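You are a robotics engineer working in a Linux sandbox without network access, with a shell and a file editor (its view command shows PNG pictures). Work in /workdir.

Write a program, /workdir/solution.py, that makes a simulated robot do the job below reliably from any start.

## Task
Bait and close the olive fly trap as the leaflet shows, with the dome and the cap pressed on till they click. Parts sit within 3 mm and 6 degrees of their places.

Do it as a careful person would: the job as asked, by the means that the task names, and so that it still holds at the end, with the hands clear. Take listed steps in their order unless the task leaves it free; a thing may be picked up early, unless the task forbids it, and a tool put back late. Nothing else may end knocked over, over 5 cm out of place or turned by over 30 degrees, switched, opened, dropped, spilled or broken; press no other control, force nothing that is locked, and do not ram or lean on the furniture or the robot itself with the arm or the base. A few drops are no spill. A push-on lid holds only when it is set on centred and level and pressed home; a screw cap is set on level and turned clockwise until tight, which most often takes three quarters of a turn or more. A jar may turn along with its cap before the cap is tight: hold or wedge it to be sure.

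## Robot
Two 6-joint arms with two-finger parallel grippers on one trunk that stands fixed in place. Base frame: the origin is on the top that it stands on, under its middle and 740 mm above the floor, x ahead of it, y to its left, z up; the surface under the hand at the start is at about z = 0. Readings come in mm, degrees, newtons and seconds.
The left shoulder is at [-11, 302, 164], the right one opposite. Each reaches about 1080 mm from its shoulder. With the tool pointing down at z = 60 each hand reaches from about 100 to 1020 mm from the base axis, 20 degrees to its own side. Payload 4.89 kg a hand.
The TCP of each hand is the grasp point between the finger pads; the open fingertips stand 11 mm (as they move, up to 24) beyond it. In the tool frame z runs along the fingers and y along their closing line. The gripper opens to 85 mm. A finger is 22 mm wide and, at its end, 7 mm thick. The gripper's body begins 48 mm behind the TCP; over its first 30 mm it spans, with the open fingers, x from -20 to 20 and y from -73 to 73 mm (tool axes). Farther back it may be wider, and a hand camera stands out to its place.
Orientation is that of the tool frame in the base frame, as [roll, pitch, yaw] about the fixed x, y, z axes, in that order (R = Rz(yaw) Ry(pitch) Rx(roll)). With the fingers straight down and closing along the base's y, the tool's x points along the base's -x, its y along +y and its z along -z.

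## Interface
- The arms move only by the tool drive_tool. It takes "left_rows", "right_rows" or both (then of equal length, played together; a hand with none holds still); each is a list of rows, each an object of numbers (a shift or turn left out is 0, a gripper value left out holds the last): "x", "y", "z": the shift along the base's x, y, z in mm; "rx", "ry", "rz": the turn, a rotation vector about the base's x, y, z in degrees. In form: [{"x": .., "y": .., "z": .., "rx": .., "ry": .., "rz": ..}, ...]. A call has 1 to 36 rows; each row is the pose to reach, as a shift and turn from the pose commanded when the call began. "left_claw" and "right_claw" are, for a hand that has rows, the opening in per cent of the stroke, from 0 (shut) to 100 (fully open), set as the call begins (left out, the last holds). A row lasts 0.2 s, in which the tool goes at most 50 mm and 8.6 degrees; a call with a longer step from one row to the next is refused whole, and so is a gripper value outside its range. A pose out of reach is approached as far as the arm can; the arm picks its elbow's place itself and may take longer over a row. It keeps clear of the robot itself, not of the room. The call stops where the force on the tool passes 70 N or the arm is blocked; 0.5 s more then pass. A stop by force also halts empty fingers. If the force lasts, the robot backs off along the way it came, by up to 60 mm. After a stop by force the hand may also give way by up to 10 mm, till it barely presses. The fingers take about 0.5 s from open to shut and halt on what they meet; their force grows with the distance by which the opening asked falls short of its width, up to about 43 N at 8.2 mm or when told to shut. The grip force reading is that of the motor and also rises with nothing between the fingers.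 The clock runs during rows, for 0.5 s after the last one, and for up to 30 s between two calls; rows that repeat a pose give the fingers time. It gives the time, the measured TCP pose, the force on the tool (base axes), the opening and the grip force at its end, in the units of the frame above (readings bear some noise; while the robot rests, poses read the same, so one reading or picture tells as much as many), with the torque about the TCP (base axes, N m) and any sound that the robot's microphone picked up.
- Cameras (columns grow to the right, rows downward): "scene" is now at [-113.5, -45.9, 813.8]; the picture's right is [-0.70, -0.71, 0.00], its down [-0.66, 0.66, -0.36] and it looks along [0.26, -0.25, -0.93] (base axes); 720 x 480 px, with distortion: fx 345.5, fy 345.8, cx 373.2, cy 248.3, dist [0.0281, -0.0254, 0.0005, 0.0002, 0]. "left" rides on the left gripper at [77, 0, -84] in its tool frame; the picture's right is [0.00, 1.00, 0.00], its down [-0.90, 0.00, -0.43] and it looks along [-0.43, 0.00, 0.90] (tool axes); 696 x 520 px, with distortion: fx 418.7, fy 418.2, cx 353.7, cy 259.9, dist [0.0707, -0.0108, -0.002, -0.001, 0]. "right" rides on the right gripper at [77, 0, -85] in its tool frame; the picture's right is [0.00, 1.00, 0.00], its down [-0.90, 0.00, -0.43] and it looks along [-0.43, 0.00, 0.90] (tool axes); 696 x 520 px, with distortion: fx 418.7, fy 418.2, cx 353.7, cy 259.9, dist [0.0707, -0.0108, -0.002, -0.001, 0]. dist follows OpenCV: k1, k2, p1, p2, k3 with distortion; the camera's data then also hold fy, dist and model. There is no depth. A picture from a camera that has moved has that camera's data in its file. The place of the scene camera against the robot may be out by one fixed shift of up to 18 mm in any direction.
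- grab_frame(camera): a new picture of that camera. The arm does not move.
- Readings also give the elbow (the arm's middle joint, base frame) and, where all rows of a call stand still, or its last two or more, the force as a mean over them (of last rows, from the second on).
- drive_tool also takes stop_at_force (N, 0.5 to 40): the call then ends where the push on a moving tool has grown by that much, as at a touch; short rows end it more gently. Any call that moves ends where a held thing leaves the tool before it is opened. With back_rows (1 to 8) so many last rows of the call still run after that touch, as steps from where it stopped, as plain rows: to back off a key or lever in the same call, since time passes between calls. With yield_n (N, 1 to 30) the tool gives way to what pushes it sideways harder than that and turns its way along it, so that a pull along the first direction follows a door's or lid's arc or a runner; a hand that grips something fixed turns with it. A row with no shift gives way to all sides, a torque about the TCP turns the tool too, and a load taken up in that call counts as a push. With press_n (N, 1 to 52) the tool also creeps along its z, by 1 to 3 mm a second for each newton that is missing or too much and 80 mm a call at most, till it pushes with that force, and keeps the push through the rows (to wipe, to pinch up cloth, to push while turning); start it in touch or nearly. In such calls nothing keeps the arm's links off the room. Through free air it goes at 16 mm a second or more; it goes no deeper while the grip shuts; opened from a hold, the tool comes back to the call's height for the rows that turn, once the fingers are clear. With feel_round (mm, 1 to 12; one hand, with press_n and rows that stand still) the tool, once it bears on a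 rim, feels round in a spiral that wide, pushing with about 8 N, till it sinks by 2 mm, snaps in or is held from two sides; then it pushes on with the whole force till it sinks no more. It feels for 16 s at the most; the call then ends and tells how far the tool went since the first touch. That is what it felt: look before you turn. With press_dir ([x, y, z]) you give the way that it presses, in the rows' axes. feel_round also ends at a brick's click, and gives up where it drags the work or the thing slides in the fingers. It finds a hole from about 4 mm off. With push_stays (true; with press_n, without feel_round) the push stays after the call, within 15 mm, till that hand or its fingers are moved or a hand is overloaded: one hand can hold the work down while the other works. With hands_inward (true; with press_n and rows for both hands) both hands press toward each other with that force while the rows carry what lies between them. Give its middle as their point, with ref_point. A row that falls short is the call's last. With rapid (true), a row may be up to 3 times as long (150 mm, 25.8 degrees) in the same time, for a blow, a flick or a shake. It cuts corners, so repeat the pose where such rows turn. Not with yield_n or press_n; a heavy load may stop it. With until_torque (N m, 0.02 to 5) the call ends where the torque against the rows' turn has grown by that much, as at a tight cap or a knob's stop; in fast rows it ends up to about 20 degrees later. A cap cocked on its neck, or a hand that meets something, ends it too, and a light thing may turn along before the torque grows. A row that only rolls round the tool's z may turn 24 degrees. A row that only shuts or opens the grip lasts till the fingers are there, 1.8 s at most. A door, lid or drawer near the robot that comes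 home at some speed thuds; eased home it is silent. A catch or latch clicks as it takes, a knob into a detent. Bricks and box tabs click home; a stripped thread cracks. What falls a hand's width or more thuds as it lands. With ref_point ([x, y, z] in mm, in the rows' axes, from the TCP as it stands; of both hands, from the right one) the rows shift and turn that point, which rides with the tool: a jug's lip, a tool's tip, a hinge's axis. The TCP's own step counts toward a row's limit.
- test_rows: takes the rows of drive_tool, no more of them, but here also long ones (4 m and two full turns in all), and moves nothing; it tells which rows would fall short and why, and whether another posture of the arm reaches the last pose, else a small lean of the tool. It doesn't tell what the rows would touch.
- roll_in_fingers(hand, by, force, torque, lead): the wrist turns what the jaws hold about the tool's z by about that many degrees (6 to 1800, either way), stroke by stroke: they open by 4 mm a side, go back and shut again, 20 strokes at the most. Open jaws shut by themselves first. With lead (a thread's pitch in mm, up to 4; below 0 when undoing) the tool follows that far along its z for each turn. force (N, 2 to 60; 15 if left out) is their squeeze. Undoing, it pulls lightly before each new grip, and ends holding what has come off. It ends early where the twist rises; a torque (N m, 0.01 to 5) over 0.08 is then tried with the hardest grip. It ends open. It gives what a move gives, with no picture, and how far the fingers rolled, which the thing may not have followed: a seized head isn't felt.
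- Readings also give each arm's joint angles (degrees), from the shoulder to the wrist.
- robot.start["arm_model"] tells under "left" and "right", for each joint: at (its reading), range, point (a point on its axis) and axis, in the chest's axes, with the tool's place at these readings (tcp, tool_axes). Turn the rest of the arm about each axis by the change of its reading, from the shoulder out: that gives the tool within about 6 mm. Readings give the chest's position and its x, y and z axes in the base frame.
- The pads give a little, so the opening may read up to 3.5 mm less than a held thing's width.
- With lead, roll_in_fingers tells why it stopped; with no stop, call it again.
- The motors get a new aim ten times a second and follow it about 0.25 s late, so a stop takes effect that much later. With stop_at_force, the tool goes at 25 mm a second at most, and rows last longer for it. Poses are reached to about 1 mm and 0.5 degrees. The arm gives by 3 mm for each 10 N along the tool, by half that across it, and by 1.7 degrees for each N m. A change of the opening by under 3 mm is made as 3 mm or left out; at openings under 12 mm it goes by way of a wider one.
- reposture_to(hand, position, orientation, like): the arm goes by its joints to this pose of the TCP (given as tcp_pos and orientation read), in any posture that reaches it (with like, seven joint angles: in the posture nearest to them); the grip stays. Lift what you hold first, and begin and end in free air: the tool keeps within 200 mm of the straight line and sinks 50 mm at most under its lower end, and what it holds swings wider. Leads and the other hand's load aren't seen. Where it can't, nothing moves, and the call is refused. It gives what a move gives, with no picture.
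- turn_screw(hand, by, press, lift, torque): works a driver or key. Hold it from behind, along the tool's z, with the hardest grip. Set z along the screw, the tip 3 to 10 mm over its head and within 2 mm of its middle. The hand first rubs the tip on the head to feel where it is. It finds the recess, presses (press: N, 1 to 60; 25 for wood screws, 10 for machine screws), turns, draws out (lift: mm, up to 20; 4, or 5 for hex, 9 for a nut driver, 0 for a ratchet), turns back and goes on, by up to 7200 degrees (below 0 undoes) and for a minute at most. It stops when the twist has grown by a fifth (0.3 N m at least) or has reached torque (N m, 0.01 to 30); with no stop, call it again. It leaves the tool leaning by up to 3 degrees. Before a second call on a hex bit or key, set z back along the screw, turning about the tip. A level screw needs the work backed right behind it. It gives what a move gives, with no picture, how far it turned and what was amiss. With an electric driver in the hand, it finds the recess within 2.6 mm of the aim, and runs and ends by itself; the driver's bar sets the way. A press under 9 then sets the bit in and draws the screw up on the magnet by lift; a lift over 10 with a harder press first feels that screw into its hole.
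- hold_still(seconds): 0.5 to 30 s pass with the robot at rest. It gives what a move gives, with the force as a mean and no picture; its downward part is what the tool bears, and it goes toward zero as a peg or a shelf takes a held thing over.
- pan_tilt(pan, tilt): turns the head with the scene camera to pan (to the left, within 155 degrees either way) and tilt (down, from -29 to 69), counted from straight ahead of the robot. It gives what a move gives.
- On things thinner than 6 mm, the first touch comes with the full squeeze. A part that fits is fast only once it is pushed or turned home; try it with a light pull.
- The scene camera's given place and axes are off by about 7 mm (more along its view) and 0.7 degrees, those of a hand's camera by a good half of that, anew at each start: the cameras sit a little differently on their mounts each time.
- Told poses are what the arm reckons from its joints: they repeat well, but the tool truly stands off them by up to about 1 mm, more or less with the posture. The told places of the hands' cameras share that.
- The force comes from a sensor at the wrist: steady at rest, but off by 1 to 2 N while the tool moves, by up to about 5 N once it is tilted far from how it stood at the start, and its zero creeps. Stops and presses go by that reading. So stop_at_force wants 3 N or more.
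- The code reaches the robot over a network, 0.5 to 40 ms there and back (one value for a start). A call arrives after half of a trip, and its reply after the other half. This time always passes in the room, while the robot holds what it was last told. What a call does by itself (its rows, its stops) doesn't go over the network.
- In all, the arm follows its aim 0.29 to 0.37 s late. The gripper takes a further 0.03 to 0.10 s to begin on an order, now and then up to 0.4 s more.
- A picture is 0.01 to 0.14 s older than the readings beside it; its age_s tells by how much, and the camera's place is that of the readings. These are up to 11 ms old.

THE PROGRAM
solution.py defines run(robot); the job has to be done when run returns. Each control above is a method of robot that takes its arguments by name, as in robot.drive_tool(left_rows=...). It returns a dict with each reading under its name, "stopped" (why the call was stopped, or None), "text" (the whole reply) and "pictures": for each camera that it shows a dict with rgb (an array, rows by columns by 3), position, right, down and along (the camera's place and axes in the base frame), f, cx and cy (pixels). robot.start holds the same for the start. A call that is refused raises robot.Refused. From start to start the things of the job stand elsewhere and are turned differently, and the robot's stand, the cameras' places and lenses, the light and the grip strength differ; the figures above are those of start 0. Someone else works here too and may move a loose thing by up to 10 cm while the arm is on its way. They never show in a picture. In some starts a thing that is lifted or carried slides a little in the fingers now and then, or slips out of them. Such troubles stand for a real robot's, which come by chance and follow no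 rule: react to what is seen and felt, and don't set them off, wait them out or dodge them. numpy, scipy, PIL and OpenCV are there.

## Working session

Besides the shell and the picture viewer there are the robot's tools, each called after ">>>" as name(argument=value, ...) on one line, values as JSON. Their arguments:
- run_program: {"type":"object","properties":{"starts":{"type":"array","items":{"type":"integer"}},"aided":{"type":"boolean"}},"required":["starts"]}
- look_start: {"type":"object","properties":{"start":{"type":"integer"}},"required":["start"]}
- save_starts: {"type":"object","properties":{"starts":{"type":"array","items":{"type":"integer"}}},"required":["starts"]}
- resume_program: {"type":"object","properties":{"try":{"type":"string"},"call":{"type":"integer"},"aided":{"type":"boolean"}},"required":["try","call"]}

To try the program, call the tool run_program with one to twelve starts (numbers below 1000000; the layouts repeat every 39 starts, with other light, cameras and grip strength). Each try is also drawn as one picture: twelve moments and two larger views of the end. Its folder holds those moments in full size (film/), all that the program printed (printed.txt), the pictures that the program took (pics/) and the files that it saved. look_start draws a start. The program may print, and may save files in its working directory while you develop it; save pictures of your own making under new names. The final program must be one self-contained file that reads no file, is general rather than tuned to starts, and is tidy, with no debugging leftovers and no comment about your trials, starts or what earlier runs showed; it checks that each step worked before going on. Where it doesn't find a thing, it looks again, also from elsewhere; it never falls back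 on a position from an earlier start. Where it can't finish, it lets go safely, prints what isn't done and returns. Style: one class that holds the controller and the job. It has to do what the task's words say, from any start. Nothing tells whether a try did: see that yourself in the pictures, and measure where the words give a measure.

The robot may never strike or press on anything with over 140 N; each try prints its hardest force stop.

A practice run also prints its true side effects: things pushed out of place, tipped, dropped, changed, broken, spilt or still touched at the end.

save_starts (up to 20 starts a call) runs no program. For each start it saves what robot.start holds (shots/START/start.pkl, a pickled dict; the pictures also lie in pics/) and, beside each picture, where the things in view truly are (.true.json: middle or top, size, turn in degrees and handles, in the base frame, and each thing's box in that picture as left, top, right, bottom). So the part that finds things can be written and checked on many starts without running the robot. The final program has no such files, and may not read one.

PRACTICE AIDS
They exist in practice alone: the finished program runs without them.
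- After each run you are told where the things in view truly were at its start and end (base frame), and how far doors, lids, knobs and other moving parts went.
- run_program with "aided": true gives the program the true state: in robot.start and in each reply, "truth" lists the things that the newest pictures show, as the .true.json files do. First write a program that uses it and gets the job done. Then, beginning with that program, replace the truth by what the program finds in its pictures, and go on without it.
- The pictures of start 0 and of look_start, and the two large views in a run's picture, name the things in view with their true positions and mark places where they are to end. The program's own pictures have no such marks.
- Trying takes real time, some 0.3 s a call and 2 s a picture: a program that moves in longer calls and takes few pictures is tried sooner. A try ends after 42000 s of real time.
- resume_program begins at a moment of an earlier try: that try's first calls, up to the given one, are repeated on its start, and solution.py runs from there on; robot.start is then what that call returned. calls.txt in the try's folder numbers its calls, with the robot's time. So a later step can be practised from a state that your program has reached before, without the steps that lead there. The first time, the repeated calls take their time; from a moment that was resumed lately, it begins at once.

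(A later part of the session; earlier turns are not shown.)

```bash
cd /workdir/dev; cat p2_see.py
```

```text
    # ------------------------------------------------------------------ seeing

    def make_view(self, camera, picture):
        """A picture with its camera, its colour masks and the pixels free of the fingers."""
        left, _, right = np.linalg.svd(np.column_stack([picture[k] for k in ('right', 'down', 'along')]))
        rgb = cv2.GaussianBlur(np.asarray(picture['rgb'], np.float32), (0, 0), 0.7)
        view = SimpleNamespace(
            camera=camera, place=np.array(picture['position'], float), axes=left @ right,
            focus=np.array([picture['f'], picture['fy']]), dist=picture['dist'],
            centre=np.array([picture['cx'], picture['cy']]), tone=np.sqrt(rgb + 6))
        r, g, b = np.log(rgb + 6).transpose(2, 0, 1)
        warm, gold = r - g, g - b
        wood = (warm > 0.12) & (warm < 0.5) & (gold > 0.25) & (gold < 0.9) & (g > 4.2)
        if wood.mean() > 0.1:
            self.wood[camera] = np.median(warm[wood]), np.median(gold[wood])
        warm, gold = warm - self.wood[camera][0], gold - self.wood[camera][1]
        view.masks = {
            'wood': (warm + gold > -0.25) & (warm > -0.13) & (warm < 0.4) & (gold < 0.6),
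            'white': (warm + gold < -0.35) & (warm > -0.42) & (warm < 0) & (g > 4.0),
            'green': warm < -0.55,
            'red': (warm > 0.5) & (warm - gold > 0.55),
            'print': gold - warm > 0.17}
        solid = ((gold > 0.6) & (warm > -0.4) & (warm < 0.45)).astype(np.uint8)
        for outline in cv2.findContours(solid, cv2.RETR_EXTERNAL, cv2.CHAIN_APPROX_SIMPLE)[0]:
            cv2.fillConvexPoly(solid, cv2.convexHull(outline), 1)
        view.masks['yellow'] = solid > 0
        view.masks['white'] |= (solid > 0) & (warm + gold < -0.12) & (warm > -0.42) & (g > 4.0)
        view.free = np.ones(g.shape, np.uint8)
        if camera != 'scene':
            place, axes = self.measured(camera)
            opening = self.reading[camera + '_opening']
            y, z = opening / 2, fingertip(opening)
            corners = np.array([(x, *corner) for x in (-12, 12) for corner in (
                (y - 1, z + 1), (y + 9, z + 1), (y + 20, z - 14), (75, -40), (y - 1, -40))])
            for side in (1, -1):
                pixels = self.project(view, place + (corners * [1, side, 1]) @ axes.T)
                cv2.fillConvexPoly(view.free, cv2.convexHull(pixels.astype(np.int32)), 0)
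        view.open = view.free.copy()
        if self.held and camera == self.hand:
            cv2.fillConvexPoly(view.open, self.silhouette(view, self.in_hand()).astype(np.int32), 0)
        return view

    def look(self, camera=None):
        camera = camera or self.hand
        return self.make_view(camera, self.robot.grab_frame(camera=camera)['pictures'][camera])

    def eye(self, view, mount=None):
        """Place and axes of a view's camera, with the error of its mount taken out."""
        mount = self.mounts[view.camera] if mount is None else mount
        if view.camera == 'scene':
            return view.place + mount[:3], view.axes
        return view.place + view.axes @ mount[:3], view.axes @ turn(mount[3:], 1)

    def project(self, view, points, mount=None):
        place, axes = self.eye(view, mount)
        local = (points - place) @ axes
        flat = np.clip(local[..., :2] / np.maximum(local[..., 2:], 1), -2, 2)
        x, y = flat[..., 0], flat[..., 1]
        k1, k2, p1, p2, k3 = view.dist
        rr = np.minimum(x * x + y * y, 2)
        gain = 1 + rr * (k1 + rr * (k2 + rr * k3))
        return view.centre + view.focus * np.stack(
            [x * gain + 2 * p1 * x * y + p2 * (rr + 2 * x * x),
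             y * gain + 2 * p2 * x * y + p1 * (rr + 2 * y * y)], -1)

    @staticmethod
    def sample(image, pixels):
        """Values of an image at pixels given as rows by columns by 2; zero outside it."""
        return cv2.remap(image.astype(np.float32), pixels.astype(np.float32), None, cv2.INTER_LINEAR)

    def silhouette(self, view, part):
        """Convex outline of a part in a view."""
        return cv2.convexHull(self.project(view, surface(part, 15)).astype(np.float32))[:, 0]

    def overlap(self, view, part):
        """How a part's outline covers the pixels of its colour; None if it is mostly unseen."""
        outline = self.silhouette(view, part)
        area = cv2.contourArea(outline)
        band = int(np.clip(np.sqrt(area) / 6, 2, 20) + 0.5)
        low = np.maximum(outline.min(0).astype(int) - band - 1, 0)
        high = np.maximum(outline.max(0).astype(int) + band + 2, 0)
        window = np.s_[low[1]:high[1], low[0]:high[0]]
        free = view.open[window] > 0
        if area < 10 or free.sum() < area / 2:
            return None
        shape = cv2.fillConvexPoly(np.zeros(free.shape, np.uint8), ((outline - low) * 16).astype(np.int32), 1, shift=4)
        grown = cv2.distanceTransform(1 - shape, cv2.DIST_L2, 3) <= band
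        inside, around = free & (shape > 0), free & grown & (shape == 0)
        colour, wood, bowl = (view.masks[name][window] for name in (COLOURS[part.kind], 'wood', 'yellow'))
        if inside.sum() < area / 2 or not around.any():
            return None
        core = cv2.distanceTransform(shape, cv2.DIST_L2, 3) > band
        blob = (colour & grown | core) & free
        drift = np.argwhere(blob).mean(0) - np.argwhere(inside).mean(0) if blob.any() else np.zeros(2)
        return SimpleNamespace(
            score=colour[inside].mean() - colour[around].mean(), drift=drift[::-1],
            bare=wood[inside].mean(), ground=(wood | bowl & ~colour)[around].mean())

    def centre_on(self, view, part):
        """Slide a part level until its outline covers its colour; gives it with its overlap."""
        for _ in range(10):
            cover = self.overlap(view, part)
            if cover is None or np.linalg.norm(cover.drift) < 0.25:
                break
            pixels = self.project(view, middle(part) + np.array([[0, 0, 0], [1, 0, 0], [0, 1, 0]]))
            step = np.linalg.lstsq((pixels[1:] - pixels[0]).T, cover.drift, rcond=None)[0]
            part = part_at(part.kind, part.foot + np.r_[step, 0], part.axis)
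        part.cover = cover
        return part

    def likeliest(self, view, parts):
        """Those of some guesses that a view shows, each centred on its colour, best first."""
        found = [self.centre_on(view, part) for part in parts]
        return sorted((p for p in found if p.cover), key=lambda p: 0.04 * (p.axis[2] < 0.99) - p.cover.score)

    def spot(self, view, kind, floor=0):
        """All the parts of one kind that a view shows resting at a height, best first."""
        radius, height = extent(kind)
        cell = max(2.5, radius / 10)
        x, y = np.meshgrid(np.arange(-250, 850, cell), np.arange(-800, 750, cell))
        grid = np.stack([x, y, np.full(x.shape, floor + height * 0.45)], -1)
        plan = self.sample(view.masks[COLOURS[kind]] * view.open, self.project(view, grid))
        spread = radius / cell
        blobs = cv2.GaussianBlur(plan, (0, 0), spread * 0.6) - cv2.GaussianBlur(plan, (0, 0), spread * 1.5)
        peaks = (blobs > 0.2) & (blobs == cv2.dilate(blobs, np.ones((9, 9))))
        found = self.likeliest(view, [resting(kind, np.r_[at[:2], floor]) for at in grid[peaks][np.argsort(-blobs[peaks])][:25]])
        if kind in self.upset and floor < 10:
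            found = [best for p in found if p.cover.ground > 0.25
                     for best in self.likeliest(view, ways_to_rest(kind, np.r_[middle(p)[:2], floor]) + [p])[:1]]
        return [p for p in found if p.cover.score > 0.55 and p.cover.ground > 0.4]

    def spot_leaflet(self, view):
        """Middle of the leaflet's front edge, the way it leans back, and how well that fits."""
        printed = [(-150, 195), (-49, 193), (52, 180), (153, 180), (-150, 48), (-49, 46), (52, 55), (153, 45)]
        blank = [(s, t) for s in (-200, -100, 0, 103, 203) for t in (15, 100, 165)]
        marks = {'print': [(t / 2, -s, t * 0.866) for s, t in printed],
                 'white': [(t / 2, -s, t * 0.866) for s, t in blank],
                 'wood': [(-20, s, 0) for s in range(-200, 201, 50)]}
        soft = {name: cv2.GaussianBlur(view.masks[name].astype(np.float32), (0, 0), 2.5) for name in marks}

        def best(xs, ys, yaws):
            feet = np.stack(np.meshgrid(xs, ys, [0]), -1).reshape(-1, 1, 3)
            scores = np.array([sum(
                self.sample(soft[name], self.project(view, feet + points @ turn(UP, yaw).T)).mean(1)
                for name, points in marks.items()) for yaw in yaws])
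            i, j = np.unravel_index(scores.argmax(), scores.shape)
            return feet[j, 0], yaws[i], scores[i, j] / 3

        foot, yaw, _ = best(np.arange(200, 750, 16), np.arange(-500, 500, 16), np.arange(-60, 80, 5))
        steps = np.arange(-15, 16, 3)
        foot, yaw, score = best(foot[0] + steps, foot[1] + steps, yaw + steps / 3)
        return SimpleNamespace(foot=foot.astype(float), yaw=yaw, score=score)

    def blank_leaflet(self, view):
        """Let the leaflet's white count as bare ground in a view."""
        corners = np.array([(t / 2, s, t * 0.866) for s, t in ((-210, 2), (210, 2), (210, 150), (-210, 150))])
        points = self.leaflet.foot + corners @ turn(UP, self.leaflet.yaw).T
        sides = np.linspace(points, np.roll(points, 1, 0), 12).transpose(1, 0, 2)[:, ::-1].reshape(-1, 3)
        face = cv2.fillPoly(np.zeros_like(view.free), [self.project(view, sides).astype(np.int32)], 1) > 0
        view.masks['wood'] |= face & view.masks['white']
        view.masks['white'] &= ~face

    @staticmethod
    def edges(part, eye):
        """Points and directions, in the part's own frame, of the edges that an eye can see."""
        section = np.array(SECTIONS[part.kind], float)
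        run = np.roll(section, -1, 0) - section
        normal = unit(run[:, ::-1] * [1, -1])
        eye = (eye - part.foot) @ upright_to(part.axis)
        away, toward = np.hypot(*eye[:2]) + 1e-6, direction(eye)
        lean = normal[:, 1] * (eye[2] - section[:, 1]) - normal[:, 0] * section[:, 0]
        points, ways = [], []
        for i, (r, z) in enumerate(section):
            angles = np.arange(0, 360, 4 if r > 30 else 7.5)
            before, after = (normal[j, 0] * away * np.cos(np.radians(angles)) + lean[j] > 0 for j in (i - 1, i))
            sharp = normal[i] @ normal[i - 1] < 0.5
            convex = run[i - 1, 0] * run[i, 1] > run[i - 1, 1] * run[i, 0]
            angles = toward + angles[((before != after) | (before & sharp)) & convex & (r > 0)]
            points.append(r * bearing(angles) + z * UP)
            ways.append(bearing(angles + 90))
            length = np.linalg.norm(run[i])
            if length > 3 and r > 0 and abs(lean[i]) < abs(normal[i, 0]) * away:
                along = section[i] + np.arange(1, length - 0.9, 2)[:, None] * run[i] / length
                for side in (1, -1):
                    out = bearing(toward + side * np.degrees(np.arccos(-lean[i] / normal[i, 0] / away)))
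                    points.append(along[:, :1] * out + along[:, 1:] * UP)
                    ways.append(np.tile((run[i, 0] * out + run[i, 1] * UP) / length, (len(along), 1)))
        points, ways = np.concatenate(points), np.concatenate(ways)
        seen = ~TrapJob.hidden(part.kind, points, eye)
        return points[seen], ways[seen]

    @staticmethod
    def hidden(kind, points, eye):
        """Which points a part hides from an eye, all in the part's own frame."""
        solid = cv2.fillPoly(np.zeros((420, 300), np.uint8), [np.int32(np.array(SECTIONS[kind]) * 4) + [0, 8]], 1)
        ways = unit(eye - points)
        first = np.maximum(((extent(kind)[1] / 2 * UP - points) * ways).sum(1) - 75, 2)
        rays = points[:, None] + ways[:, None] * (first[:, None] + np.arange(0, 150, 1.5))[..., None]
        cells = np.stack([np.hypot(rays[..., 0], rays[..., 1]), rays[..., 2] + 2], -1) * 4
        return TrapJob.sample(cv2.erode(solid, np.ones((3, 3))), cells).max(1) > 0.5

    def trace(self, view, part, reach, others=()):
        """Pair the part's edge points with the picture's edges, up to some mm away."""
        eye = self.eye(view)[0]
        local, ways = self.edges(part, eye)
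        axes = part.squeeze @ upright_to(part.axis)
        points = part.foot + local @ axes.T
        pixels = self.project(view, points)
        normals = unit(self.project(view, points + 0.1 * ways @ axes.T) - pixels)[:, ::-1] * [1, -1]
        reach = max(reach * view.focus[0] / np.linalg.norm(middle(part) - eye), 1.5)
        steps = np.arange(-reach - 1.5, reach + 1.6, 0.5)
        lines = pixels[:, None] + normals[:, None] * steps[:, None]
        tone = sum(self.sample(view.tone, lines + k * normals[:, None, ::-1] * [1, -1]) for k in (-1, 0, 1)) / 3
        change = tone[:, 4:] - tone[:, :-4]
        slope = np.linalg.norm(change - 0.6 * change.mean(2, keepdims=True), axis=2)
        steps, inner = steps[3:-3], slope[:, 1:-1]
        crest = (inner >= slope[:, :-2]) & (inner > slope[:, 2:])
        worth = crest * np.minimum(inner, 1.5) * np.exp(-(steps / reach) ** 2)
        rows, k = np.arange(len(points)), worth.argmax(1)
        a, b, c = slope[rows, k], slope[rows, k + 1], slope[rows, k + 2]
        shift = steps[k] + 0.25 * (c - a) / np.maximum(2 * b - a - c, 1e-6)
        usable = self.sample(view.free, lines[:, [0, -1]]).min(1) > 0.99
        for other in others:
            frame = upright_to(other.axis)
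            usable &= ~self.hidden(other.kind, (points - other.foot) @ frame, (eye - other.foot) @ frame)
        weight = np.clip(b / 0.8, 0, 1) * (worth[rows, k] > 0.08)
        return SimpleNamespace(
            local=local[usable], normals=normals[usable], weight=weight[usable],
            pixels=(pixels + normals * np.clip(shift, -reach, reach)[:, None])[usable])

    def refine(self, views, part, slack, reaches=(4, 2, 1), others=(), frame=np.eye(3),
               mount_slack=(0,) * 6):
        """Fit a part's edges to views of one camera, and that camera's mount where it has slack.

        The slack says how far the part may be off: along the frame's x, y, z and tipped about
        its x and y.
        The fitted part carries the share of its edges that the pictures bear out.
        """
        camera, pivot = views[0].camera, middle(part)
        slack = np.r_[slack, mount_slack]
        free, start = slack > 0, self.mounts[camera]

        def unpack(values):
            change = np.zeros(11)
            change[free] = values * slack[free]
            tip = turn(frame[:, :2] @ change[3:5], 1)
            foot = pivot + frame @ change[:3] + tip @ (part.foot - pivot)
            return part_at(part.kind, foot, tip @ part.axis, part.squeeze), start + change[5:]

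        def misses(values):
            moved, mount = unpack(values)
            axes = part.squeeze @ upright_to(moved.axis)
            return np.concatenate([
                ((self.project(view, moved.foot + t.local @ axes.T, mount) - t.pixels) * t.normals).sum(1)
                for view, t in zip(views, traces)])

        values, fitted = np.zeros(free.sum()), part
        for reach in reaches:
            traces = [self.trace(view, fitted, reach, others) for view in views]
            weight = np.concatenate([t.weight for t in traces])
            for scale in (2 * reach, reach, reach):
                trust = weight / np.sqrt(1 + (misses(values) / scale) ** 2) / (1 + reach)
                values = least_squares(lambda v: np.r_[misses(v) * trust, v], values, method='lm').x
            fitted, self.mounts[camera] = unpack(values)
        fitted.borne_out = np.sum((abs(misses(values)) < 1.2) & (weight > 0.2))
        fitted.support = fitted.borne_out / max(len(weight), 20)
        return fitted

    def cup_angle(self, view, bowl):
        """Bearing of one of the bowl's three cups, by their bright rims or the tablets in them."""
        angles = np.arange(0, 360, 2)
        centres = (bowl.foot + CUP_RING * bearing(angles))[:, None]
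        ring = bearing(np.arange(0, 360, 20))
        eye = self.eye(view)[0] - bowl.foot
        light = np.log(view.tone[..., 0])
        white = view.masks['white']

        def read(image, radius, height):
            return self.sample(image, self.project(view, centres + radius * ring + height * UP))

        rims = (centres + 12.3 * ring + 12 * UP - bowl.foot).reshape(-1, 3)
        seen = ~self.hidden('bowl', rims, eye).reshape(len(angles), -1) & (read(view.free & ~white, 12.3, 12) > 0.99)
        rise = read(light, 12.3, 12) - (read(light, 8, 8) + read(light, 16, 12)) / 2
        evidence = (np.clip(rise, -0.12, 0.12) * seen).mean(1) + 0.1 * read(white & view.free, 7, 26).mean(1)
        angle = angles[evidence.reshape(3, -1).sum(0).argmax()]
        sure, turns = [1e-3], [0]
        for about in angle + np.array([0, 120, 240]):
            if read(white & view.free, 7, 26)[about // 2].mean() < 0.3:
                cup = self.refine([view], part_at('cup', self.cup_place(bowl, about)), (0.3, 3, 0, 0, 0),
                                  (1.5, 1, 0.7), [bowl], turn(UP, about))
                sure.append(cup.borne_out * (cup.support > 0.45))
                turns.append(wrap(direction(cup.foot - bowl.foot) - about))
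        return angle + np.average(turns, weights=sure)

    @staticmethod
    def cup_place(bowl, angle):
        return bowl.foot + CUP_RING * bearing(angle) + 4 * UP

    def loop_angle(self, view, cap):
        """Bearing of the plane of the cap's hanging loop."""
        angles, around = np.arange(0, 180, 2), np.radians(np.arange(-30, 211, 10))[:, None]
        axes = upright_to(cap.axis)
        level = (bearing(angles) @ axes.T)[:, None]
        out = level * np.cos(around) + cap.axis * np.sin(around)
        core = cap.foot + LOOP_HEIGHT * cap.axis + LOOP_RADIUS * out
        side = unit(np.cross(cap.axis * np.cos(around) - level * np.sin(around), core - self.eye(view)[0]))
        score = 0
        for sign in (1, -1):
            inner, outer = (self.sample(view.tone, self.project(view, core + sign * (LOOP_WIRE + r) * side))
                            for r in (-0.4, 0.4))
            score = score + np.minimum(np.linalg.norm(outer - inner, axis=2), 1.5).mean(1)
        return angles[(score + np.roll(score, 1) + np.roll(score, -1)).argmax()]
```

```bash
cd /workdir/dev; head -c 28000 p3_job.py
```

```text
    # ------------------------------------------------------------------ keeping track

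    def trap(self):
        """The bowl and what has been stacked on it."""
        kinds = ['bowl'] + [kind for kind in self.done if kind != 'tablet'] if self.bowl else []
        return [part_at(kind, self.bowl.foot + SEATS[kind][0] * UP) for kind in kinds]

    def landmark(self):
        """The part that the trap is found by."""
        return self.trap()[:2][-1]

    def on_trap(self, part):
        return self.bowl and apart(middle(part), self.bowl.foot) < 66

    def seats(self, kind):
        """The places that a part of a kind may still go to."""
        if kind == 'tablet':
            return [self.cup_place(self.bowl, cup) for cup in np.delete(self.cups, self.filled)]
        return [self.bowl.foot + SEATS[kind][0] * UP]

    def in_hand(self):
        """The held part in the base frame. The cap is thin, and narrows between the fingers."""
        place, axes = self.measured(self.hand)
        give = max(1 - self.read('opening') / self.held.width, 0) * (self.held.kind == 'cap')
        return part_at(self.held.kind, place + axes @ self.held.foot, axes @ self.held.axis,
                       np.eye(3) - give * np.outer(axes[:, 1], axes[:, 1]))

    def lacking(self, kind):
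        """How many parts of a kind are not accounted for."""
        return STEPS.count(kind) - self.done.count(kind) - sum(p.kind == kind for p in self.loose + [self.held] if p)

    def doubt(self, view, part):
        """How far a view may misplace a part."""
        return 2 + 0.025 * np.linalg.norm(part.foot - view.place)

    def sightings(self, view, kind, floor=0):
        """The parts of a kind that a view shows on the work top, clear of the robot and the leaflet."""
        found = []
        for part in self.spot(view, kind, floor):
            behind = self.leaflet and (part.foot - self.leaflet.foot) @ bearing(self.leaflet.yaw) > 20
            on_robot = self.from_robot(np.r_[part.foot, extent(kind)[0]][None]) < -35
            if part.foot[0] > -130 and not behind and not on_robot:
                part.doubt = self.doubt(view, part) / part.cover.score / part.cover.ground
                found.append(part)
        return found

    def take_stock(self, view):
        """Bring what is known of the trap and the loose parts up to date with a view."""
        self.blank_leaflet(view)
        mark = self.landmark() if self.bowl else part_at('bowl', 0 * UP)
        for seen in self.sightings(view, mark.kind, mark.foot[2])[:1]:
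            shift = apart(seen.foot, mark.foot)
            if not self.bowl or seen.doubt < self.bowl.doubt or seen.doubt < shift < 150:
                self.bowl = part_at('bowl', seen.foot * [1, 1, 0])
                self.bowl.doubt = seen.doubt
        known = []
        for part in self.loose:
            cover = self.overlap(view, part)
            if not cover or cover.bare < 0.3 + self.doubt(view, part) / extent(part.kind)[0] / 2:
                part.doubt += 1
                known.append(part)

        def sure(part):
            return (any(part.kind == other.kind and apart(middle(part), middle(other)) < 25 for other in known)
                    or part.cover.score * part.cover.ground > 0.6)

        def distinct(part, other):
            small, large = sorted(extent(p.kind)[0] for p in (part, other))
            return (apart(middle(part), middle(other)) > large + (small + 8) * (other.kind == part.kind)
                    or COLOURS[other.kind] not in ('yellow', COLOURS[part.kind]))

        seen = [part for kind in sorted(set(STEPS[len(self.done):])) for part in self.sightings(view, kind)]
        self.loose = []
        for part in sorted(known + seen, key=lambda p: (not sure(p), p.doubt)):
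            if (sure(part) or self.lacking(part.kind) > 0) and all(distinct(part, p) for p in self.loose + self.trap()[:1]):
                self.loose.append(part)

    def forget(self, part):
        self.loose = [other for other in self.loose if other is not part]

    def near(self, part):
        """The other parts that may hide some of a part."""
        parts = self.loose + self.trap() + ([self.in_hand()] if self.held else [])
        return [other for other in parts if apart(other.foot, part.foot) < 150
                and (other.kind != part.kind or np.linalg.norm(middle(other) - middle(part)) > 18)]

    def fit_resting(self, view, part):
        """Fit a part that stands or lies on something level."""
        if abs(part.axis[2]) > 0.999:
            return self.refine([view], part, (5, 5, 0, 0, 0), others=self.near(part))
        side = unit(np.cross(UP, part.axis))
        frame = np.column_stack([UP, side, np.cross(UP, side)])
        slack = (0.1, 5, 5, 15, 0) if part.kind in ('tablet', 'lure') else (0.5, 5, 5, 15, 2)
        return self.refine([view], part, slack, (4, 3, 2, 1), self.near(part), frame)

    def fit_on_trap(self, view, kind):
        """Fit a part that sits in or near its seat, perhaps high or askew."""
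        def fit_from(part):
            fit = self.refine([view], part, (2, 2, 2, 3, 3), (3, 2, 1), self.near(part))
            cover = self.overlap(view, fit)
            fit.support *= bool(cover and cover.score > 0.08)
            return fit

        fit = max((fit_from(part_at(kind, seat)) for seat in self.seats(kind)), key=lambda f: f.support)
        if fit.support < 0.6 and kind != 'tablet':
            guesses = [resting(kind, self.seats(kind)[0] + lift * UP, tilt, azimuth) for lift in (0, 8)
                       for tilt in (0, 10, 20) for azimuth in range(0, 360, 45 if tilt else 360)]
            fit = max([fit] + [fit_from(part) for part in self.likeliest(view, guesses)], key=lambda f: f.support)
        return fit

    def find_again(self, view, part):
        """The part nearest to where one was, placed exactly from a hand's view."""
        if self.on_trap(part):
            fit = self.refine([view], part, (3, 3, 1, 3, 3), others=self.near(part))
        else:
            self.take_stock(view)
            near = [other for other in self.loose if other.kind == part.kind and apart(other.foot, part.foot) < 150]
            if not near:
                raise Setback(f'the {part.kind} is no longer there')
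            part = min(near, key=lambda other: apart(middle(other), middle(part)))
            fit = self.fit_resting(view, part)
            if fit.support < (0.85 if part.kind in self.upset else 0.6):
                guesses = self.likeliest(view, ways_to_rest(part.kind, middle(part) * [1, 1, 0]))
                fit = max([fit] + [self.fit_resting(view, guess) for guess in guesses], key=lambda f: f.support)
        if fit.support < 0.55:
            self.forget(part)
            raise Setback(f'the {part.kind} does not look as it should')
        part.foot, part.axis, part.doubt = fit.foot, fit.axis, 1
        return part

    def find_trap(self, view):
        """Place the trap and its cups exactly from a hand's view; tells whether it was where it was thought to be."""
        mark = self.landmark()
        fit = self.fit_resting(view, mark)
        if fit.support < 0.7:
            fit = max([fit] + [self.refine([view], seen, (5, 5, 0, 0, 0), (8, 4, 2, 1), self.near(mark))
                               for seen in self.spot(view, mark.kind, mark.foot[2])[:1]], key=lambda f: f.support)
        if fit.support < (0.4 if apart(fit.foot, mark.foot) < 2 else 0.55):
            raise Setback('the trap is not to be seen where it was')
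        self.bowl.foot, self.bowl.doubt = fit.foot * [1, 1, 0], 1
        if mark.kind == 'bowl':
            self.cups = self.cups + wrap(3 * (self.cup_angle(view, self.bowl) - self.cups[0])) / 3
        return apart(fit.foot, mark.foot) < 5

    def fit_held(self, view):
        """Measure how the part sits in the fingers, where it may have slid; tells whether that worked."""
        place, axes = self.measured(self.hand)
        part = self.in_hand()
        pad = place + axes[:, 2] * (fingertip(self.held.width) - 5)

        def fit_from(across, along, tipped):
            tip = turn(axes[:, 1], tipped)
            foot = pad + tip @ (part.foot - pad) + axes @ [across, 0, along]
            return self.refine([view], part_at(part.kind, foot, tip @ part.axis, part.squeeze),
                               (2, 1, 1, 0.5, 3), (3, 2, 1), frame=axes)

        fit = fit_from(0, 0, 0)
        if fit.support < 0.7:
            fit = max((fit_from(*slide) for slide in product((-5, 0, 5), (-8, -4, 0, 4, 8), (-10, 0, 10))),
                      key=lambda f: f.support - 0.01 * np.linalg.norm(f.foot - part.foot))
        if fit.support > 0.5:
            self.held.foot, self.held.axis = (fit.foot - place) @ axes, fit.axis @ axes
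        return fit.support > 0.5

    # ------------------------------------------------------------------ looking round

    def look_over(self, pan=0, tilt=62):
        """Take stock with the head's camera, and see where the leaflet stands."""
        self.robot.pan_tilt(pan=pan, tilt=tilt)
        view = self.look('scene')
        if pan == 0:
            leaflet = self.spot_leaflet(view)
            if not self.leaflet or leaflet.score > self.leaflet.score - 0.08 * bool(self.calibrated):
                self.leaflet = leaflet
                self.overview = self.overview if self.calibrated else view
        self.take_stock(view)

    def survey(self, kinds):
        """Rest both arms and look round, from more and more places, until the trap and some kinds are found."""
        def found():
            return self.bowl and all(self.lacking(kind) <= 0 for kind in kinds)

        hand, self.hand = self.hand, 'left'
        self.make_room(self.rests('left')[:1])
        for self.hand, count in (('left', 1), ('right', 5)):
            for rest in self.rests(self.hand)[:count]:
                if (self.hand == 'left' or not found()) and self.go(rest):
                    self.look_over()
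                    self.take_stock(self.look())
        self.hand = hand
        for pan in (-45, 40):
            if not found():
                self.look_over(pan, 69)

    def search(self, kind):
        """Look for a missing part on the trap, and then all round."""
        if self.hand in self.calibrated:
            with suppress(NoWay):
                self.search_trap(kind)
        if not self.bowl or self.lacking(kind) > 0:
            self.survey([kind])
            self.upset.add(kind)
        if not self.bowl or self.lacking(kind) > 0:
            raise Setback(f"the {kind if self.bowl else 'bowl'} is not in sight")

    def search_trap(self, kind):
        """Count a part that has fallen into its seat, and take back one that has fallen beside it."""
        self.travel(self.over(self.bowl.foot, SEATS[kind][0] + extent(kind)[1] + np.array([100, 75, 50])))
        view = self.look()
        if kind != 'dome':
            self.find_trap(view)
        fit = self.fit_on_trap(view, kind)
        if fit.support > 0.55 and self.is_home(fit) and kind not in SNAPS:
            self.count(fit)
        elif kind == 'tablet':
            self.clear_bowl(view)
        elif fit.support > 0.55 and self.on_trap(fit):
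            self.pick(fit, grip_on(kind))

    def calibrate(self, part):
        """Work out how the working hand's camera sits, from views of the trap from several sides.

        Where the hand cannot get over the trap, the part that it is to take serves instead.
        """
        top = max(piece.foot[2] + extent(piece.kind)[1] for piece in self.trap())
        by_trap = len(self.over(self.bowl.foot, [top + 40])) > 8
        top = top if by_trap else surface(part, 30)[:, 2].max() + 20
        self.travel(self.over((self.bowl if by_trap else part).foot, top + np.array([140, 100, 60])), 85)
        views = [self.look()]
        self.take_stock(views[0])
        mark = self.landmark() if by_trap else part
        for _ in range(3):
            poses = self.over(mark.foot, top + np.array([40, 70, 100]))
            used = [direction(view.axes[:, 2]) for view in views[1:]] or [self.aims[self.hand][5] + 90]
            spread = np.minimum(abs(wrap(poses[:, 5:] - used)).min(1), 90)
            self.travel(poses[np.argsort(-spread.round(-1), kind='stable')], 85)
            views.append(self.look())
        fit = mark
        for _ in range(2):
            fit = self.refine(views, fit, (10, 10, 0, 0, 0), (12, 8, 4, 2, 1), self.near(mark),
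                              mount_slack=(4, 4, 4, 0.4, 0.4, 0.4))
        if fit.support < 0.65:
            self.mounts[self.hand] = np.zeros(6)
            raise Setback(f'the views of the {mark.kind} do not agree')
        if by_trap:
            self.bowl.foot = fit.foot * [1, 1, 0]
            self.find_trap(views[-1])
        if not self.calibrated:
            error = fit.foot - self.centre_on(self.overview, fit).foot
            if np.linalg.norm(error) < 35:
                self.mounts['scene'][:3] += error
                self.leaflet.foot += error
        self.calibrated.add(self.hand)

    # ------------------------------------------------------------------ choosing

    def seat_poses(self, hand, grip):
        """The tool poses at which a gripped part is home."""
        places = self.seats(grip.kind)
        if grip.kind != 'tablet':
            yaws = YAWS + self.cups[0] + 90 - grip.loop
            return standing(grip, places[0], yaws[::4] if grip.kind == 'cap' else yaws)
        cups = direction(places - self.bowl.foot)
        headings = self.heading(hand, standing(grip, places, cups))[0]
        return standing(grip, places, headings + np.clip(wrap(cups - headings), -171, 171))

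    def ease(self, hand, grip, poses, target=None):
        """Merit of the best of some poses for a hand, with the other one away, and that pose."""
        if target and any(way == (hand, grip.lean) and apart(place, target.foot) < 25 for way, place in self.barred):
            return -1, poses[0]
        merit = self.merit(hand, poses, grip.width + 16, target)
        return merit.max(), poses[merit.argmax()]

    def ease_of_taking(self, hand, part, lean=0):
        grip = grip_on(part.kind, lean)
        return self.ease(hand, grip, taking(grip, part), part)

    def hemmed_in(self, hand):
        """Whether the closed trap will stand in the way of an arm's shoulder."""
        return apart(self.bowl.foot, SHOULDERS[hand]) < 260

    def choose(self, kind):
        """The hand to seat a part of a kind with, the part, and the poses for taking and seating it.

        There are no poses if the part has to be stood up or brought to that hand first.
        """
        grip, options = grip_on(kind), []
        for hand, part in product(SHOULDERS, (part for part in self.loose if part.kind == kind)):
            seating, home = self.ease(hand, grip, self.seat_poses(hand, grip), self.bowl)
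            getting, pose = self.ease_of_taking(hand, part)
            direct = getting > 0 and tilt_of(part) < 1
            worth = min(seating, getting) + 12 * (hand == self.hand) if direct else seating - 100
            worth -= 150 * (kind != 'tablet' and self.hemmed_in(hand))
            if seating > 0:
                options.append((worth, hand, part, np.array([pose, home]) if direct else None))
        if not options:
            raise Setback(f'no hand reaches the place of the {kind}')
        return max(options, key=lambda option: option[0])[1:]

    def free_place(self, hand, grip, taker, near):
        """A place on bare wood where a hand can set a part down and the taker can get at it; None if there is none."""
        grid = np.stack(np.meshgrid(np.arange(130, 520, 30.0), np.arange(-330, 340, 30), [0]), -1).reshape(-1, 3)
        balls = np.c_[grid + 20 * UP, np.full(len(grid), extent(grip.kind)[0])][:, None]
        space = np.minimum(self.from_things(balls, self.loose + self.trap()), self.from_robot(balls))
        options = []
        for i in np.argsort(0.1 * apart(grid, near) - np.minimum(space, 80)):
            part = part_at(grip.kind, grid[i])
            cover = self.overlap(self.overview, part)
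            if space[i] > 15 and cover and cover.bare > 0.85 and len(options) < 12:
                merit = min(self.ease(hand, grip, setting(grip, grid[i]))[0], self.ease_of_taking(taker, part)[0])
                if merit > 0:
                    options.append((merit + 0.2 * min(space[i], 80) - 0.02 * apart(grid[i], near), grid[i]))
        return max(options, key=lambda option: option[0], default=(0, None))[1]

    # ------------------------------------------------------------------ handling

    def approach(self, part, grip):
        """Bring the open fingers over a part, looking from high up and from close by.

        Gives the part and the pose to grip it at.
        """
        opening, tilt = grip.width + 16, tilt_of(part)

        def hover():
            tips = self.hand_balls(taking(grip, part)[:1], opening)[0, :4, 2].min() - 6
            return surface(part, 30)[:, 2].max() + 15 + 20 * (part.kind == 'cap') - tips

        poses = self.ranked(taking(grip, part), opening, part)[:3] + RAISED * hover()
        above = self.over(middle(part), [surface(part, 30)[:, 2].max() + 130])[:3]
        high = np.r_[above, poses + RAISED * 90] if grip.lean else np.r_[poses + RAISED * 90, above]
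        self.travel(np.r_[high, poses[:2] + RAISED * 30], opening)
        for close_by in (False, True, True, True):
            aimed = self.aims[self.hand] - RAISED * hover()
            view = self.look()
            part = self.find_again(view, part)
            if abs(tilt_of(part) - tilt) > 15:
                raise Setback(f'the {part.kind} does not rest as it seemed to')
            poses = taking(grip, part) if tilt_of(part) > 1 else standing(grip, part.foot, [aimed[5]])
            off = np.linalg.norm(np.c_[poses[:, :2] - aimed[:2], wrap(poses[:, 5] - aimed[5]) / 2], axis=1)
            if close_by and off.min() < 6:
                if part.kind == 'cap':
                    grip.loop = self.loop_angle(view, part) - aimed[5]
                return part, poses[off.argmin()]
            self.travel(self.ranked(taking(grip, part), opening, part) + RAISED * hover(), depth=hover())
        raise Setback(f'the {part.kind} does not stay in one place')

    def close_on(self, grip, widths, height):
        """Shut the fingers on a part that is to lie between two widths, and rise."""
        opening = self.read('opening')
        self.set_fingers(grip.width - 12)
        if not widths[0] < self.read('opening') < widths[1]:
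            self.set_fingers(opening)
            self.rise(height + 20)
            raise Setback(f'the fingers did not close on the {grip.kind}')
        self.held = grip
        self.rise(height)

    def pick(self, part, grip):
        """Take a part and lift it."""
        try:
            part, goal = self.approach(part, grip)
        except NoWay:
            self.barred.append(((self.hand, grip.lean), part.foot))
            raise
        above = np.r_[goal[:2], self.aims[self.hand][2], goal[3:]]
        self.move(above)
        self.forget(part)
        if not self.drive(np.r_[self.line(above, goal, 4), [goal]], stop_at_force=6):
            self.move(above, 20)
            raise Setback(f'the fingers met something on their way to the {part.kind}')
        self.close_on(grip, (grip.width - 8, grip.width + 3), 30 if self.on_trap(part) else 15)

    def clear_bowl(self, view):
        """Lift a tablet that lies loose in the bowl, with the fingers reaching down between its wall and its cone."""
        def strays():
            taken = [self.cup_place(self.bowl, cup) for cup in self.cups[self.filled]]
            return [middle(part) for part in self.spot(view, 'tablet', SEATS['tablet'][0])
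                    if self.on_trap(part) and all(apart(middle(part), cup) > 12 for cup in taken)]

        if not strays():
            return
        for height in (65, 7):
            stray = strays()[0]
            yaws = direction(stray - self.bowl.foot) + np.array([0, 180, 8, -8, 172, 188])
            place = self.bowl.foot + unit((stray - self.bowl.foot) * [1, 1, 0]) * 38 + (fingertip(33) + height) * UP
            poses = self.ranked(np.array([[*place, 0, 0, yaw] for yaw in yaws]), 33, self.bowl)
            if height > 50:
                self.travel(poses, 33, depth=58)
                view = self.look()
            if not len(poses) or not strays():
                raise Setback('the tablet in the bowl is out of reach')
        goal = poses[abs(wrap(poses[:, 5] - self.aims[self.hand][5])).argmin()]
        self.move(goal + RAISED * 45, 10)
        self.lower(goal, 45, 0)
        grip = grip_on('tablet')
        grip.sound = False
        self.close_on(grip, (15, 31), 50)

    def lower(self, goal, guided=0, past=3):
        """Sink in small steps to a pose, or a little past it, until something bears; gives the height left.

        Below some height the part is guided, and the steps may be longer.
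        """
        self.unloaded = self.read('ft_force')[2]
        height = self.aims[self.hand][2] - goal[2]
        while height > -past:
            height -= 5 if 7 < height < guided else 2
            if not self.drive(np.array([goal + RAISED * height])) or self.push() > (2.5 if height < 3 else 4.5):
                break
        return self.read('tcp_pos')[2] - goal[2]

    def push(self):
        return self.read('ft_force')[2] - self.unloaded

    def press(self):
        """Push down, harder and harder, until a click is heard; tells whether one was."""
        for _ in range(20):
            if self.clicked or self.push() > 55:
                break
            self.drive(np.array([self.aims[self.hand] - RAISED * 1.5]), loaded=True)
        return self.clicked

    def release(self, spare, height):
        """Take the load off, open the fingers by some mm and rise."""
        self.drive(np.array([self.aims[self.hand] + RAISED * max(0.3 * self.push() - 0.3, 0)] * 2), loaded=True)
        width, self.held = max(self.held.width, self.read('opening')), None
        self.set_fingers(width + spare)
        self.rise(height)

    def set_down(self, taker):
        """Set the held part on the work top, where the taker can get at it."""
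        grip = self.held
        place = self.free_place(self.hand, grip, taker, self.aims[self.hand])
        if place is None:
            raise Setback(f'there is no free place for the {grip.kind}')
        poses = self.ranked(setting(grip, place), grip.width + 16)
        yaw = self.travel(poses + RAISED * 60, depth=60)[5]
        sure = self.fit_held(self.look())
        goal = setting(grip, place, [yaw])[0]
        self.move(goal + RAISED * (6 if sure else 14), 10)
        if self.lower(goal, past=12) > 12:
            self.rise(40)
            raise Setback('something lies where the part was to be set down')
        part = resting(grip.kind, place, grip.tilt, yaw + 180 * (grip.lean > 0))
        part.doubt = 10
        self.loose.append(part)
        self.release(16, 70)

    def bring(self, part, taker):
        """Move a part, with whichever hand can get at it, to where the taker can; stand it up as far as one grip allows."""
        tilt, options = tilt_of(part), []
        leans = (0, 15, 30, 45) if tilt < 1 else (35, 45, 55, 90, 110, 130)
        for hand, lean in product(SHOULDERS, {sign * lean for lean in leans for sign in (1, -1)}):
            merit, pose = self.ease_of_taking(hand, part, lean)
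            for end in (0,) + FALLS[part.kind]:
                strain = abs(pose[4]) + abs(abs(lean) - end)
                if merit > 0 and end < tilt + 5:
                    options.append((merit - 0.15 * strain - 0.5 * end + 5 * (hand == self.hand), hand, lean, end, pose))
        for _, hand, lean, end, pose in sorted(options, key=lambda option: -option[0])[:12]:
            grip = grip_on(part.kind, lean)
            grip.sound, grip.tilt = False, end
            if self.free_place(hand, grip, taker, part.foot) is not None:
                self.hand = hand
                self.make_room(pose[None])
                if hand not in self.calibrated:
                    return self.calibrate(part)
                self.pick(part, grip)
                return self.set_down(taker)
        self.forget(part)
        self.barred = []
        raise Setback(f'no hand can get at the {part.kind}')

    def fetch(self, kind):
        """Take a part of a kind with a hand that can seat it, or do what that needs first."""
        hand, part, poses = self.choose(kind)
        if poses is None:
            return self.bring(part, hand)
        if kind == 'dome' and any(self.hemmed_in(arm) for arm in SHOULDERS):
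            for other in self.loose:
                if self.ease_of_taking(hand, other)[0] < 0:
                    return self.bring(other, hand)
        self.hand = hand
        self.make_room(poses)
        if hand not in self.calibrated:
            return self.calibrate(part)
        return self.pick(part, grip_on(kind))

    def line_up(self):
        """Bring the held part over its seat by looking at both; gives the tool pose at which it is home."""
        kind = self.held.kind
        opening = self.held.width + 16
        entry = SEATS[kind][1] - SEATS[kind][0]
        lifts = {'tablet': [65, entry + 8], 'dome': [30]}.get(kind, [entry + 15])
        for _ in range(6):
            stands = self.ranked(self.seat_poses(self.hand, self.held), opening, self.bowl) + RAISED * lifts[0]
            if kind == 'dome':
                stands[:, :3] -= 130 * bearing(stands[:, 5])
                clear = np.min(self.room(self.hand, stands, opening, self.held, alone=True), 0)
                stands = stands[np.argsort(clear < 15, kind='stable')]
            yaw = self.travel(stands, depth=lifts[0] * (kind != 'dome'))[5]
            view = self.look()
            if not self.fit_held(view):
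                self.held.sound = False
                raise Setback(f'the {kind} does not sit in the fingers as it should')
            stayed = self.find_trap(view)
            place = min(self.seats(kind), key=lambda seat: apart(seat, self.in_hand().foot))
            if stayed and (kind == 'dome' or apart(place, self.in_hand().foot) < 12):
                lifts = lifts[1:]
            if not lifts:
                home = standing(self.held, place, [yaw])[0]
                if kind == 'dome':
                    self.travel([home + RAISED * 30], depth=30)
                self.move(home + RAISED * (entry + 6), 5)
                return home
        raise Setback('the trap does not stay in one place')

    def is_home(self, part):
        return tilt_of(part) < 6 and any(np.linalg.norm(part.foot - seat) < 3 for seat in self.seats(part.kind))

    def count(self, part):
        """Note that a part is in its place."""
        if part.kind == 'tablet':
            self.filled.append(abs(wrap(self.cups - direction(part.foot - self.bowl.foot))).argmin())
        self.done.append(part.kind)
        self.bumps = []

    def seat(self):
        """Put the held part in its place, press it home if it snaps on, and check it."""
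        kind = self.held.kind
        try:
            home = self.line_up()
        except NoWay:
            self.held.sound = False
            raise
        self.clicked = False
        entry = SEATS[kind][1] - SEATS[kind][0]
        left = self.lower(home, entry - 6)
        if not (-3 < left < 3.5 and (kind not in SNAPS or self.press())):
            self.held.sound = False
            self.move(home + RAISED * (entry + 12), 5)
            raise Setback(f'the {kind} did not go home')
        part = self.in_hand()
        self.release(4.6 if kind == 'tablet' else 14, 50)
        if kind not in SNAPS:
            view = self.look()
            self.find_trap(view)
            part = self.fit_on_trap(view, kind)
            if part.support < 0.45 or not self.is_home(part):
                self.upset.add(kind
```

```bash
cd /workdir/dev; tail -c +28001 p3_job.py; cat p4_run.py; cat dbg.py
```

```text
)
                raise Setback(f'the {kind} does not sit right')
        self.count(part)

    # ------------------------------------------------------------------ the job

    def advance(self, kind):
        """Do the next thing that brings a part of a kind nearer to its place."""
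        if self.held:
            return self.seat() if self.held.sound else self.set_down(self.hand)
        if not self.bowl or self.lacking(kind) > 0 and (kind in self.upset or all(p.kind != kind for p in self.loose)):
            return self.search(kind)
        self.look_over()
        return self.fetch(kind) if any(part.kind == kind for part in self.loose) else None

    def stand_back(self):
        """Raise the working hand and look again."""
        with suppress(Setback, self.robot.Refused):
            self.travel(np.r_[self.over(self.aims[self.hand], (300, 250))[:4], self.rests(self.hand)])
            self.take_stock(self.look())
        self.look_over()

    def run(self):
        for self.hand in SHOULDERS:
            self.drive(self.line(self.aims[self.hand], self.aims[self.hand] + RAISED * max(450 - self.aims[self.hand][2], 0)))
        self.look_over()
        with suppress(Setback, self.robot.Refused):
            self.survey(STEPS)
        setbacks = 0
        for _ in range(80):
            if len(self.done) == len(STEPS) or setbacks > 14:
                break
            try:
                self.advance(STEPS[len(self.done)])
            except (Setback, self.robot.Refused) as setback:
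                print(f'Setback: {setback}.')
                setbacks += 1
                self.stand_back()
        for _ in range(3):
            with suppress(Setback, self.robot.Refused):
                if self.held:
                    self.set_down(self.hand)
        with suppress(Setback, self.robot.Refused):
            self.travel(self.rests(self.hand))
        undone = STEPS[len(self.done):]
        print(f"Not done: {', '.join(undone)}." if undone else 'The trap is baited and closed.')


def run(robot):
    TrapJob(robot).run()
import pickle, traceback, time
np.set_printoptions(precision=1, suppress=True, linewidth=200)
KIND={'fly trap bowl':'bowl','bait tablet':'tablet','lure basket':'basket','scent lure':'lure','clear trap dome':'dome','hanger cap':'cap'}
class Tap:
    def __init__(s,robot,job): s._r=robot; s._j=job; s.start=robot.start; s.Refused=robot.Refused
    def __getattr__(s,name):
        f=getattr(s._r,name)
        def call(**kw):
            r=f(**kw); j=s._j; j.calls+=1
            if name=='grab_frame': j.last_pic=r
            elif name=='drive_tool':
                h='left' if 'left_rows' in kw else 'right'
                j.say(f"  #{j.calls} t{r['time']} {h[0]} n{len(kw[h+'_rows'])}",r[h+'_tcp_pos'],r[h+'_orientation'],'F',r[h+'_ft_force'],'o',r[h+'_opening'],r[h+'_finger_force'],r.get('heard') or '',(r['stopped'] or '')[:150])
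                j.fmax=max(j.fmax,np.linalg.norm(r[h+'_ft_force']))
            elif name=='test_rows' and 'fall short' in r['text']: j.say('  VETO',r['text'][-260:])
            return r
        return call
INJECT=[]
class Dbg(TrapJob):
    def follow(s,poses,opening=None):
        if s.held and s.held.sound and len(poses)>4 and s.inject and s.inject[0][0]==s.held.kind and s.aims[s.hand][2]<150:
            kind,where=s.inject.pop(0); k=min(int(s.rng.integers(3,7)),len(poses)-2) if where=='early' else max(len(poses)-int(s.rng.integers(1,5)),2)
            s.drive(poses[:k]); w=s.held.width; s.held=None
            s.drive(poses[k:k+3],w+20); s.say('INJECTED DROP',kind,where,k,len(poses)); s.upset.add(kind); raise Setback(f'INJECTED {kind} {where}')
        super().follow(poses,opening)
    def __init__(s,robot):
        s.calls=0; s.out=open('dbg.txt','w'); s.log=[]; s.fmax=0; s.quiet=False; s.inject=list(INJECT); s.rng=np.random.default_rng()
        super().__init__(Tap(robot,s))
    def say(s,*a): print(*a,file=s.out,flush=True)
    def look(s,camera=None):
        v=super().look(camera); p=dict(s.last_pic['pictures'][v.camera]); p['rgb']=cv2.imencode('.png',np.ascontiguousarray(p['rgb']))[1]
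        s.log.append(dict(tag=f'#{s.calls}',cam=v.camera,pic=p,state={k:x for k,x in s.reading.items() if k not in('pictures','arm_model')},truth=s.last_pic.get('truth'),
            job={k:pickle.loads(pickle.dumps(getattr(s,k))) for k in ('upset','mounts','hand','loose','bowl','cups','filled','done','held','leaflet','wood')}))
        s.say(f'LOOK {len(s.log)-1} {v.camera} #{s.calls}',' '.join(f"{KIND[t['name']]}{t['centre']}".replace('.0','').replace(' ','') for t in s.last_pic.get('truth') or [] if t['name'] in KIND))
        return v
    def refine(s,views,part,*a,**k):
        f=super().refine(views,part,*a,**k)
        if s.quiet: return f
        s.say('   fit',part.kind,f.foot,'d',f.foot-part.foot,'tilt',slant(f.axis)[:2],f'sup {f.support:.2f} n{f.borne_out}')
        return f
    def take_stock(s,v):
        super().take_stock(v); s.say('   stock',' '.join(f'{p.kind}({p.foot[0]:.0f},{p.foot[1]:.0f})~{p.doubt:.0f}' for p in [s.bowl]+s.loose if p))
def _wrap(name):
    def f(s,*a,**k):
        s.say(name.upper(),s.hand,*[getattr(x,'kind',x if isinstance(x,str) else '') for x in a],f'#{s.calls}')
        s.quiet=name=='fit_held'
        try: r=getattr(TrapJob,name)(s,*a,**k)
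        except Setback as e: s.say(' !!',name,e); raise
        s.quiet=False
        if name=='calibrate': s.say('   mount',np.round(s.mounts[s.hand],2).tolist(),'scene',s.mounts['scene'][:3],'leaflet',s.leaflet)
        if name=='fit_held': s.say('   held',r,s.held.kind,s.held.foot,slant(DOWN@s.held.axis)[:2],'mid',middle(s.in_hand()))
        if name in('lower','press'): s.say('   ->',name,r,'push',round(s.push(),1))
        return r
    setattr(Dbg,name,f)
for _n in ('survey','calibrate','pick','seat','bring','set_down','fit_held','lower','press','make_room','advance','search','search_trap','clear_bowl','stand_back'): _wrap(_n)
def run(robot):
    j=Dbg(robot); t=time.time()
    try: j.run()
    except Exception: traceback.print_exc(limit=-4); j.say(traceback.format_exc())
    print('calls',j.calls,'pics',len(j.log),'real',round(time.time()-t),'fmax',round(j.fmax))
    pickle.dump(j.log,open('log.pkl','wb'))
```

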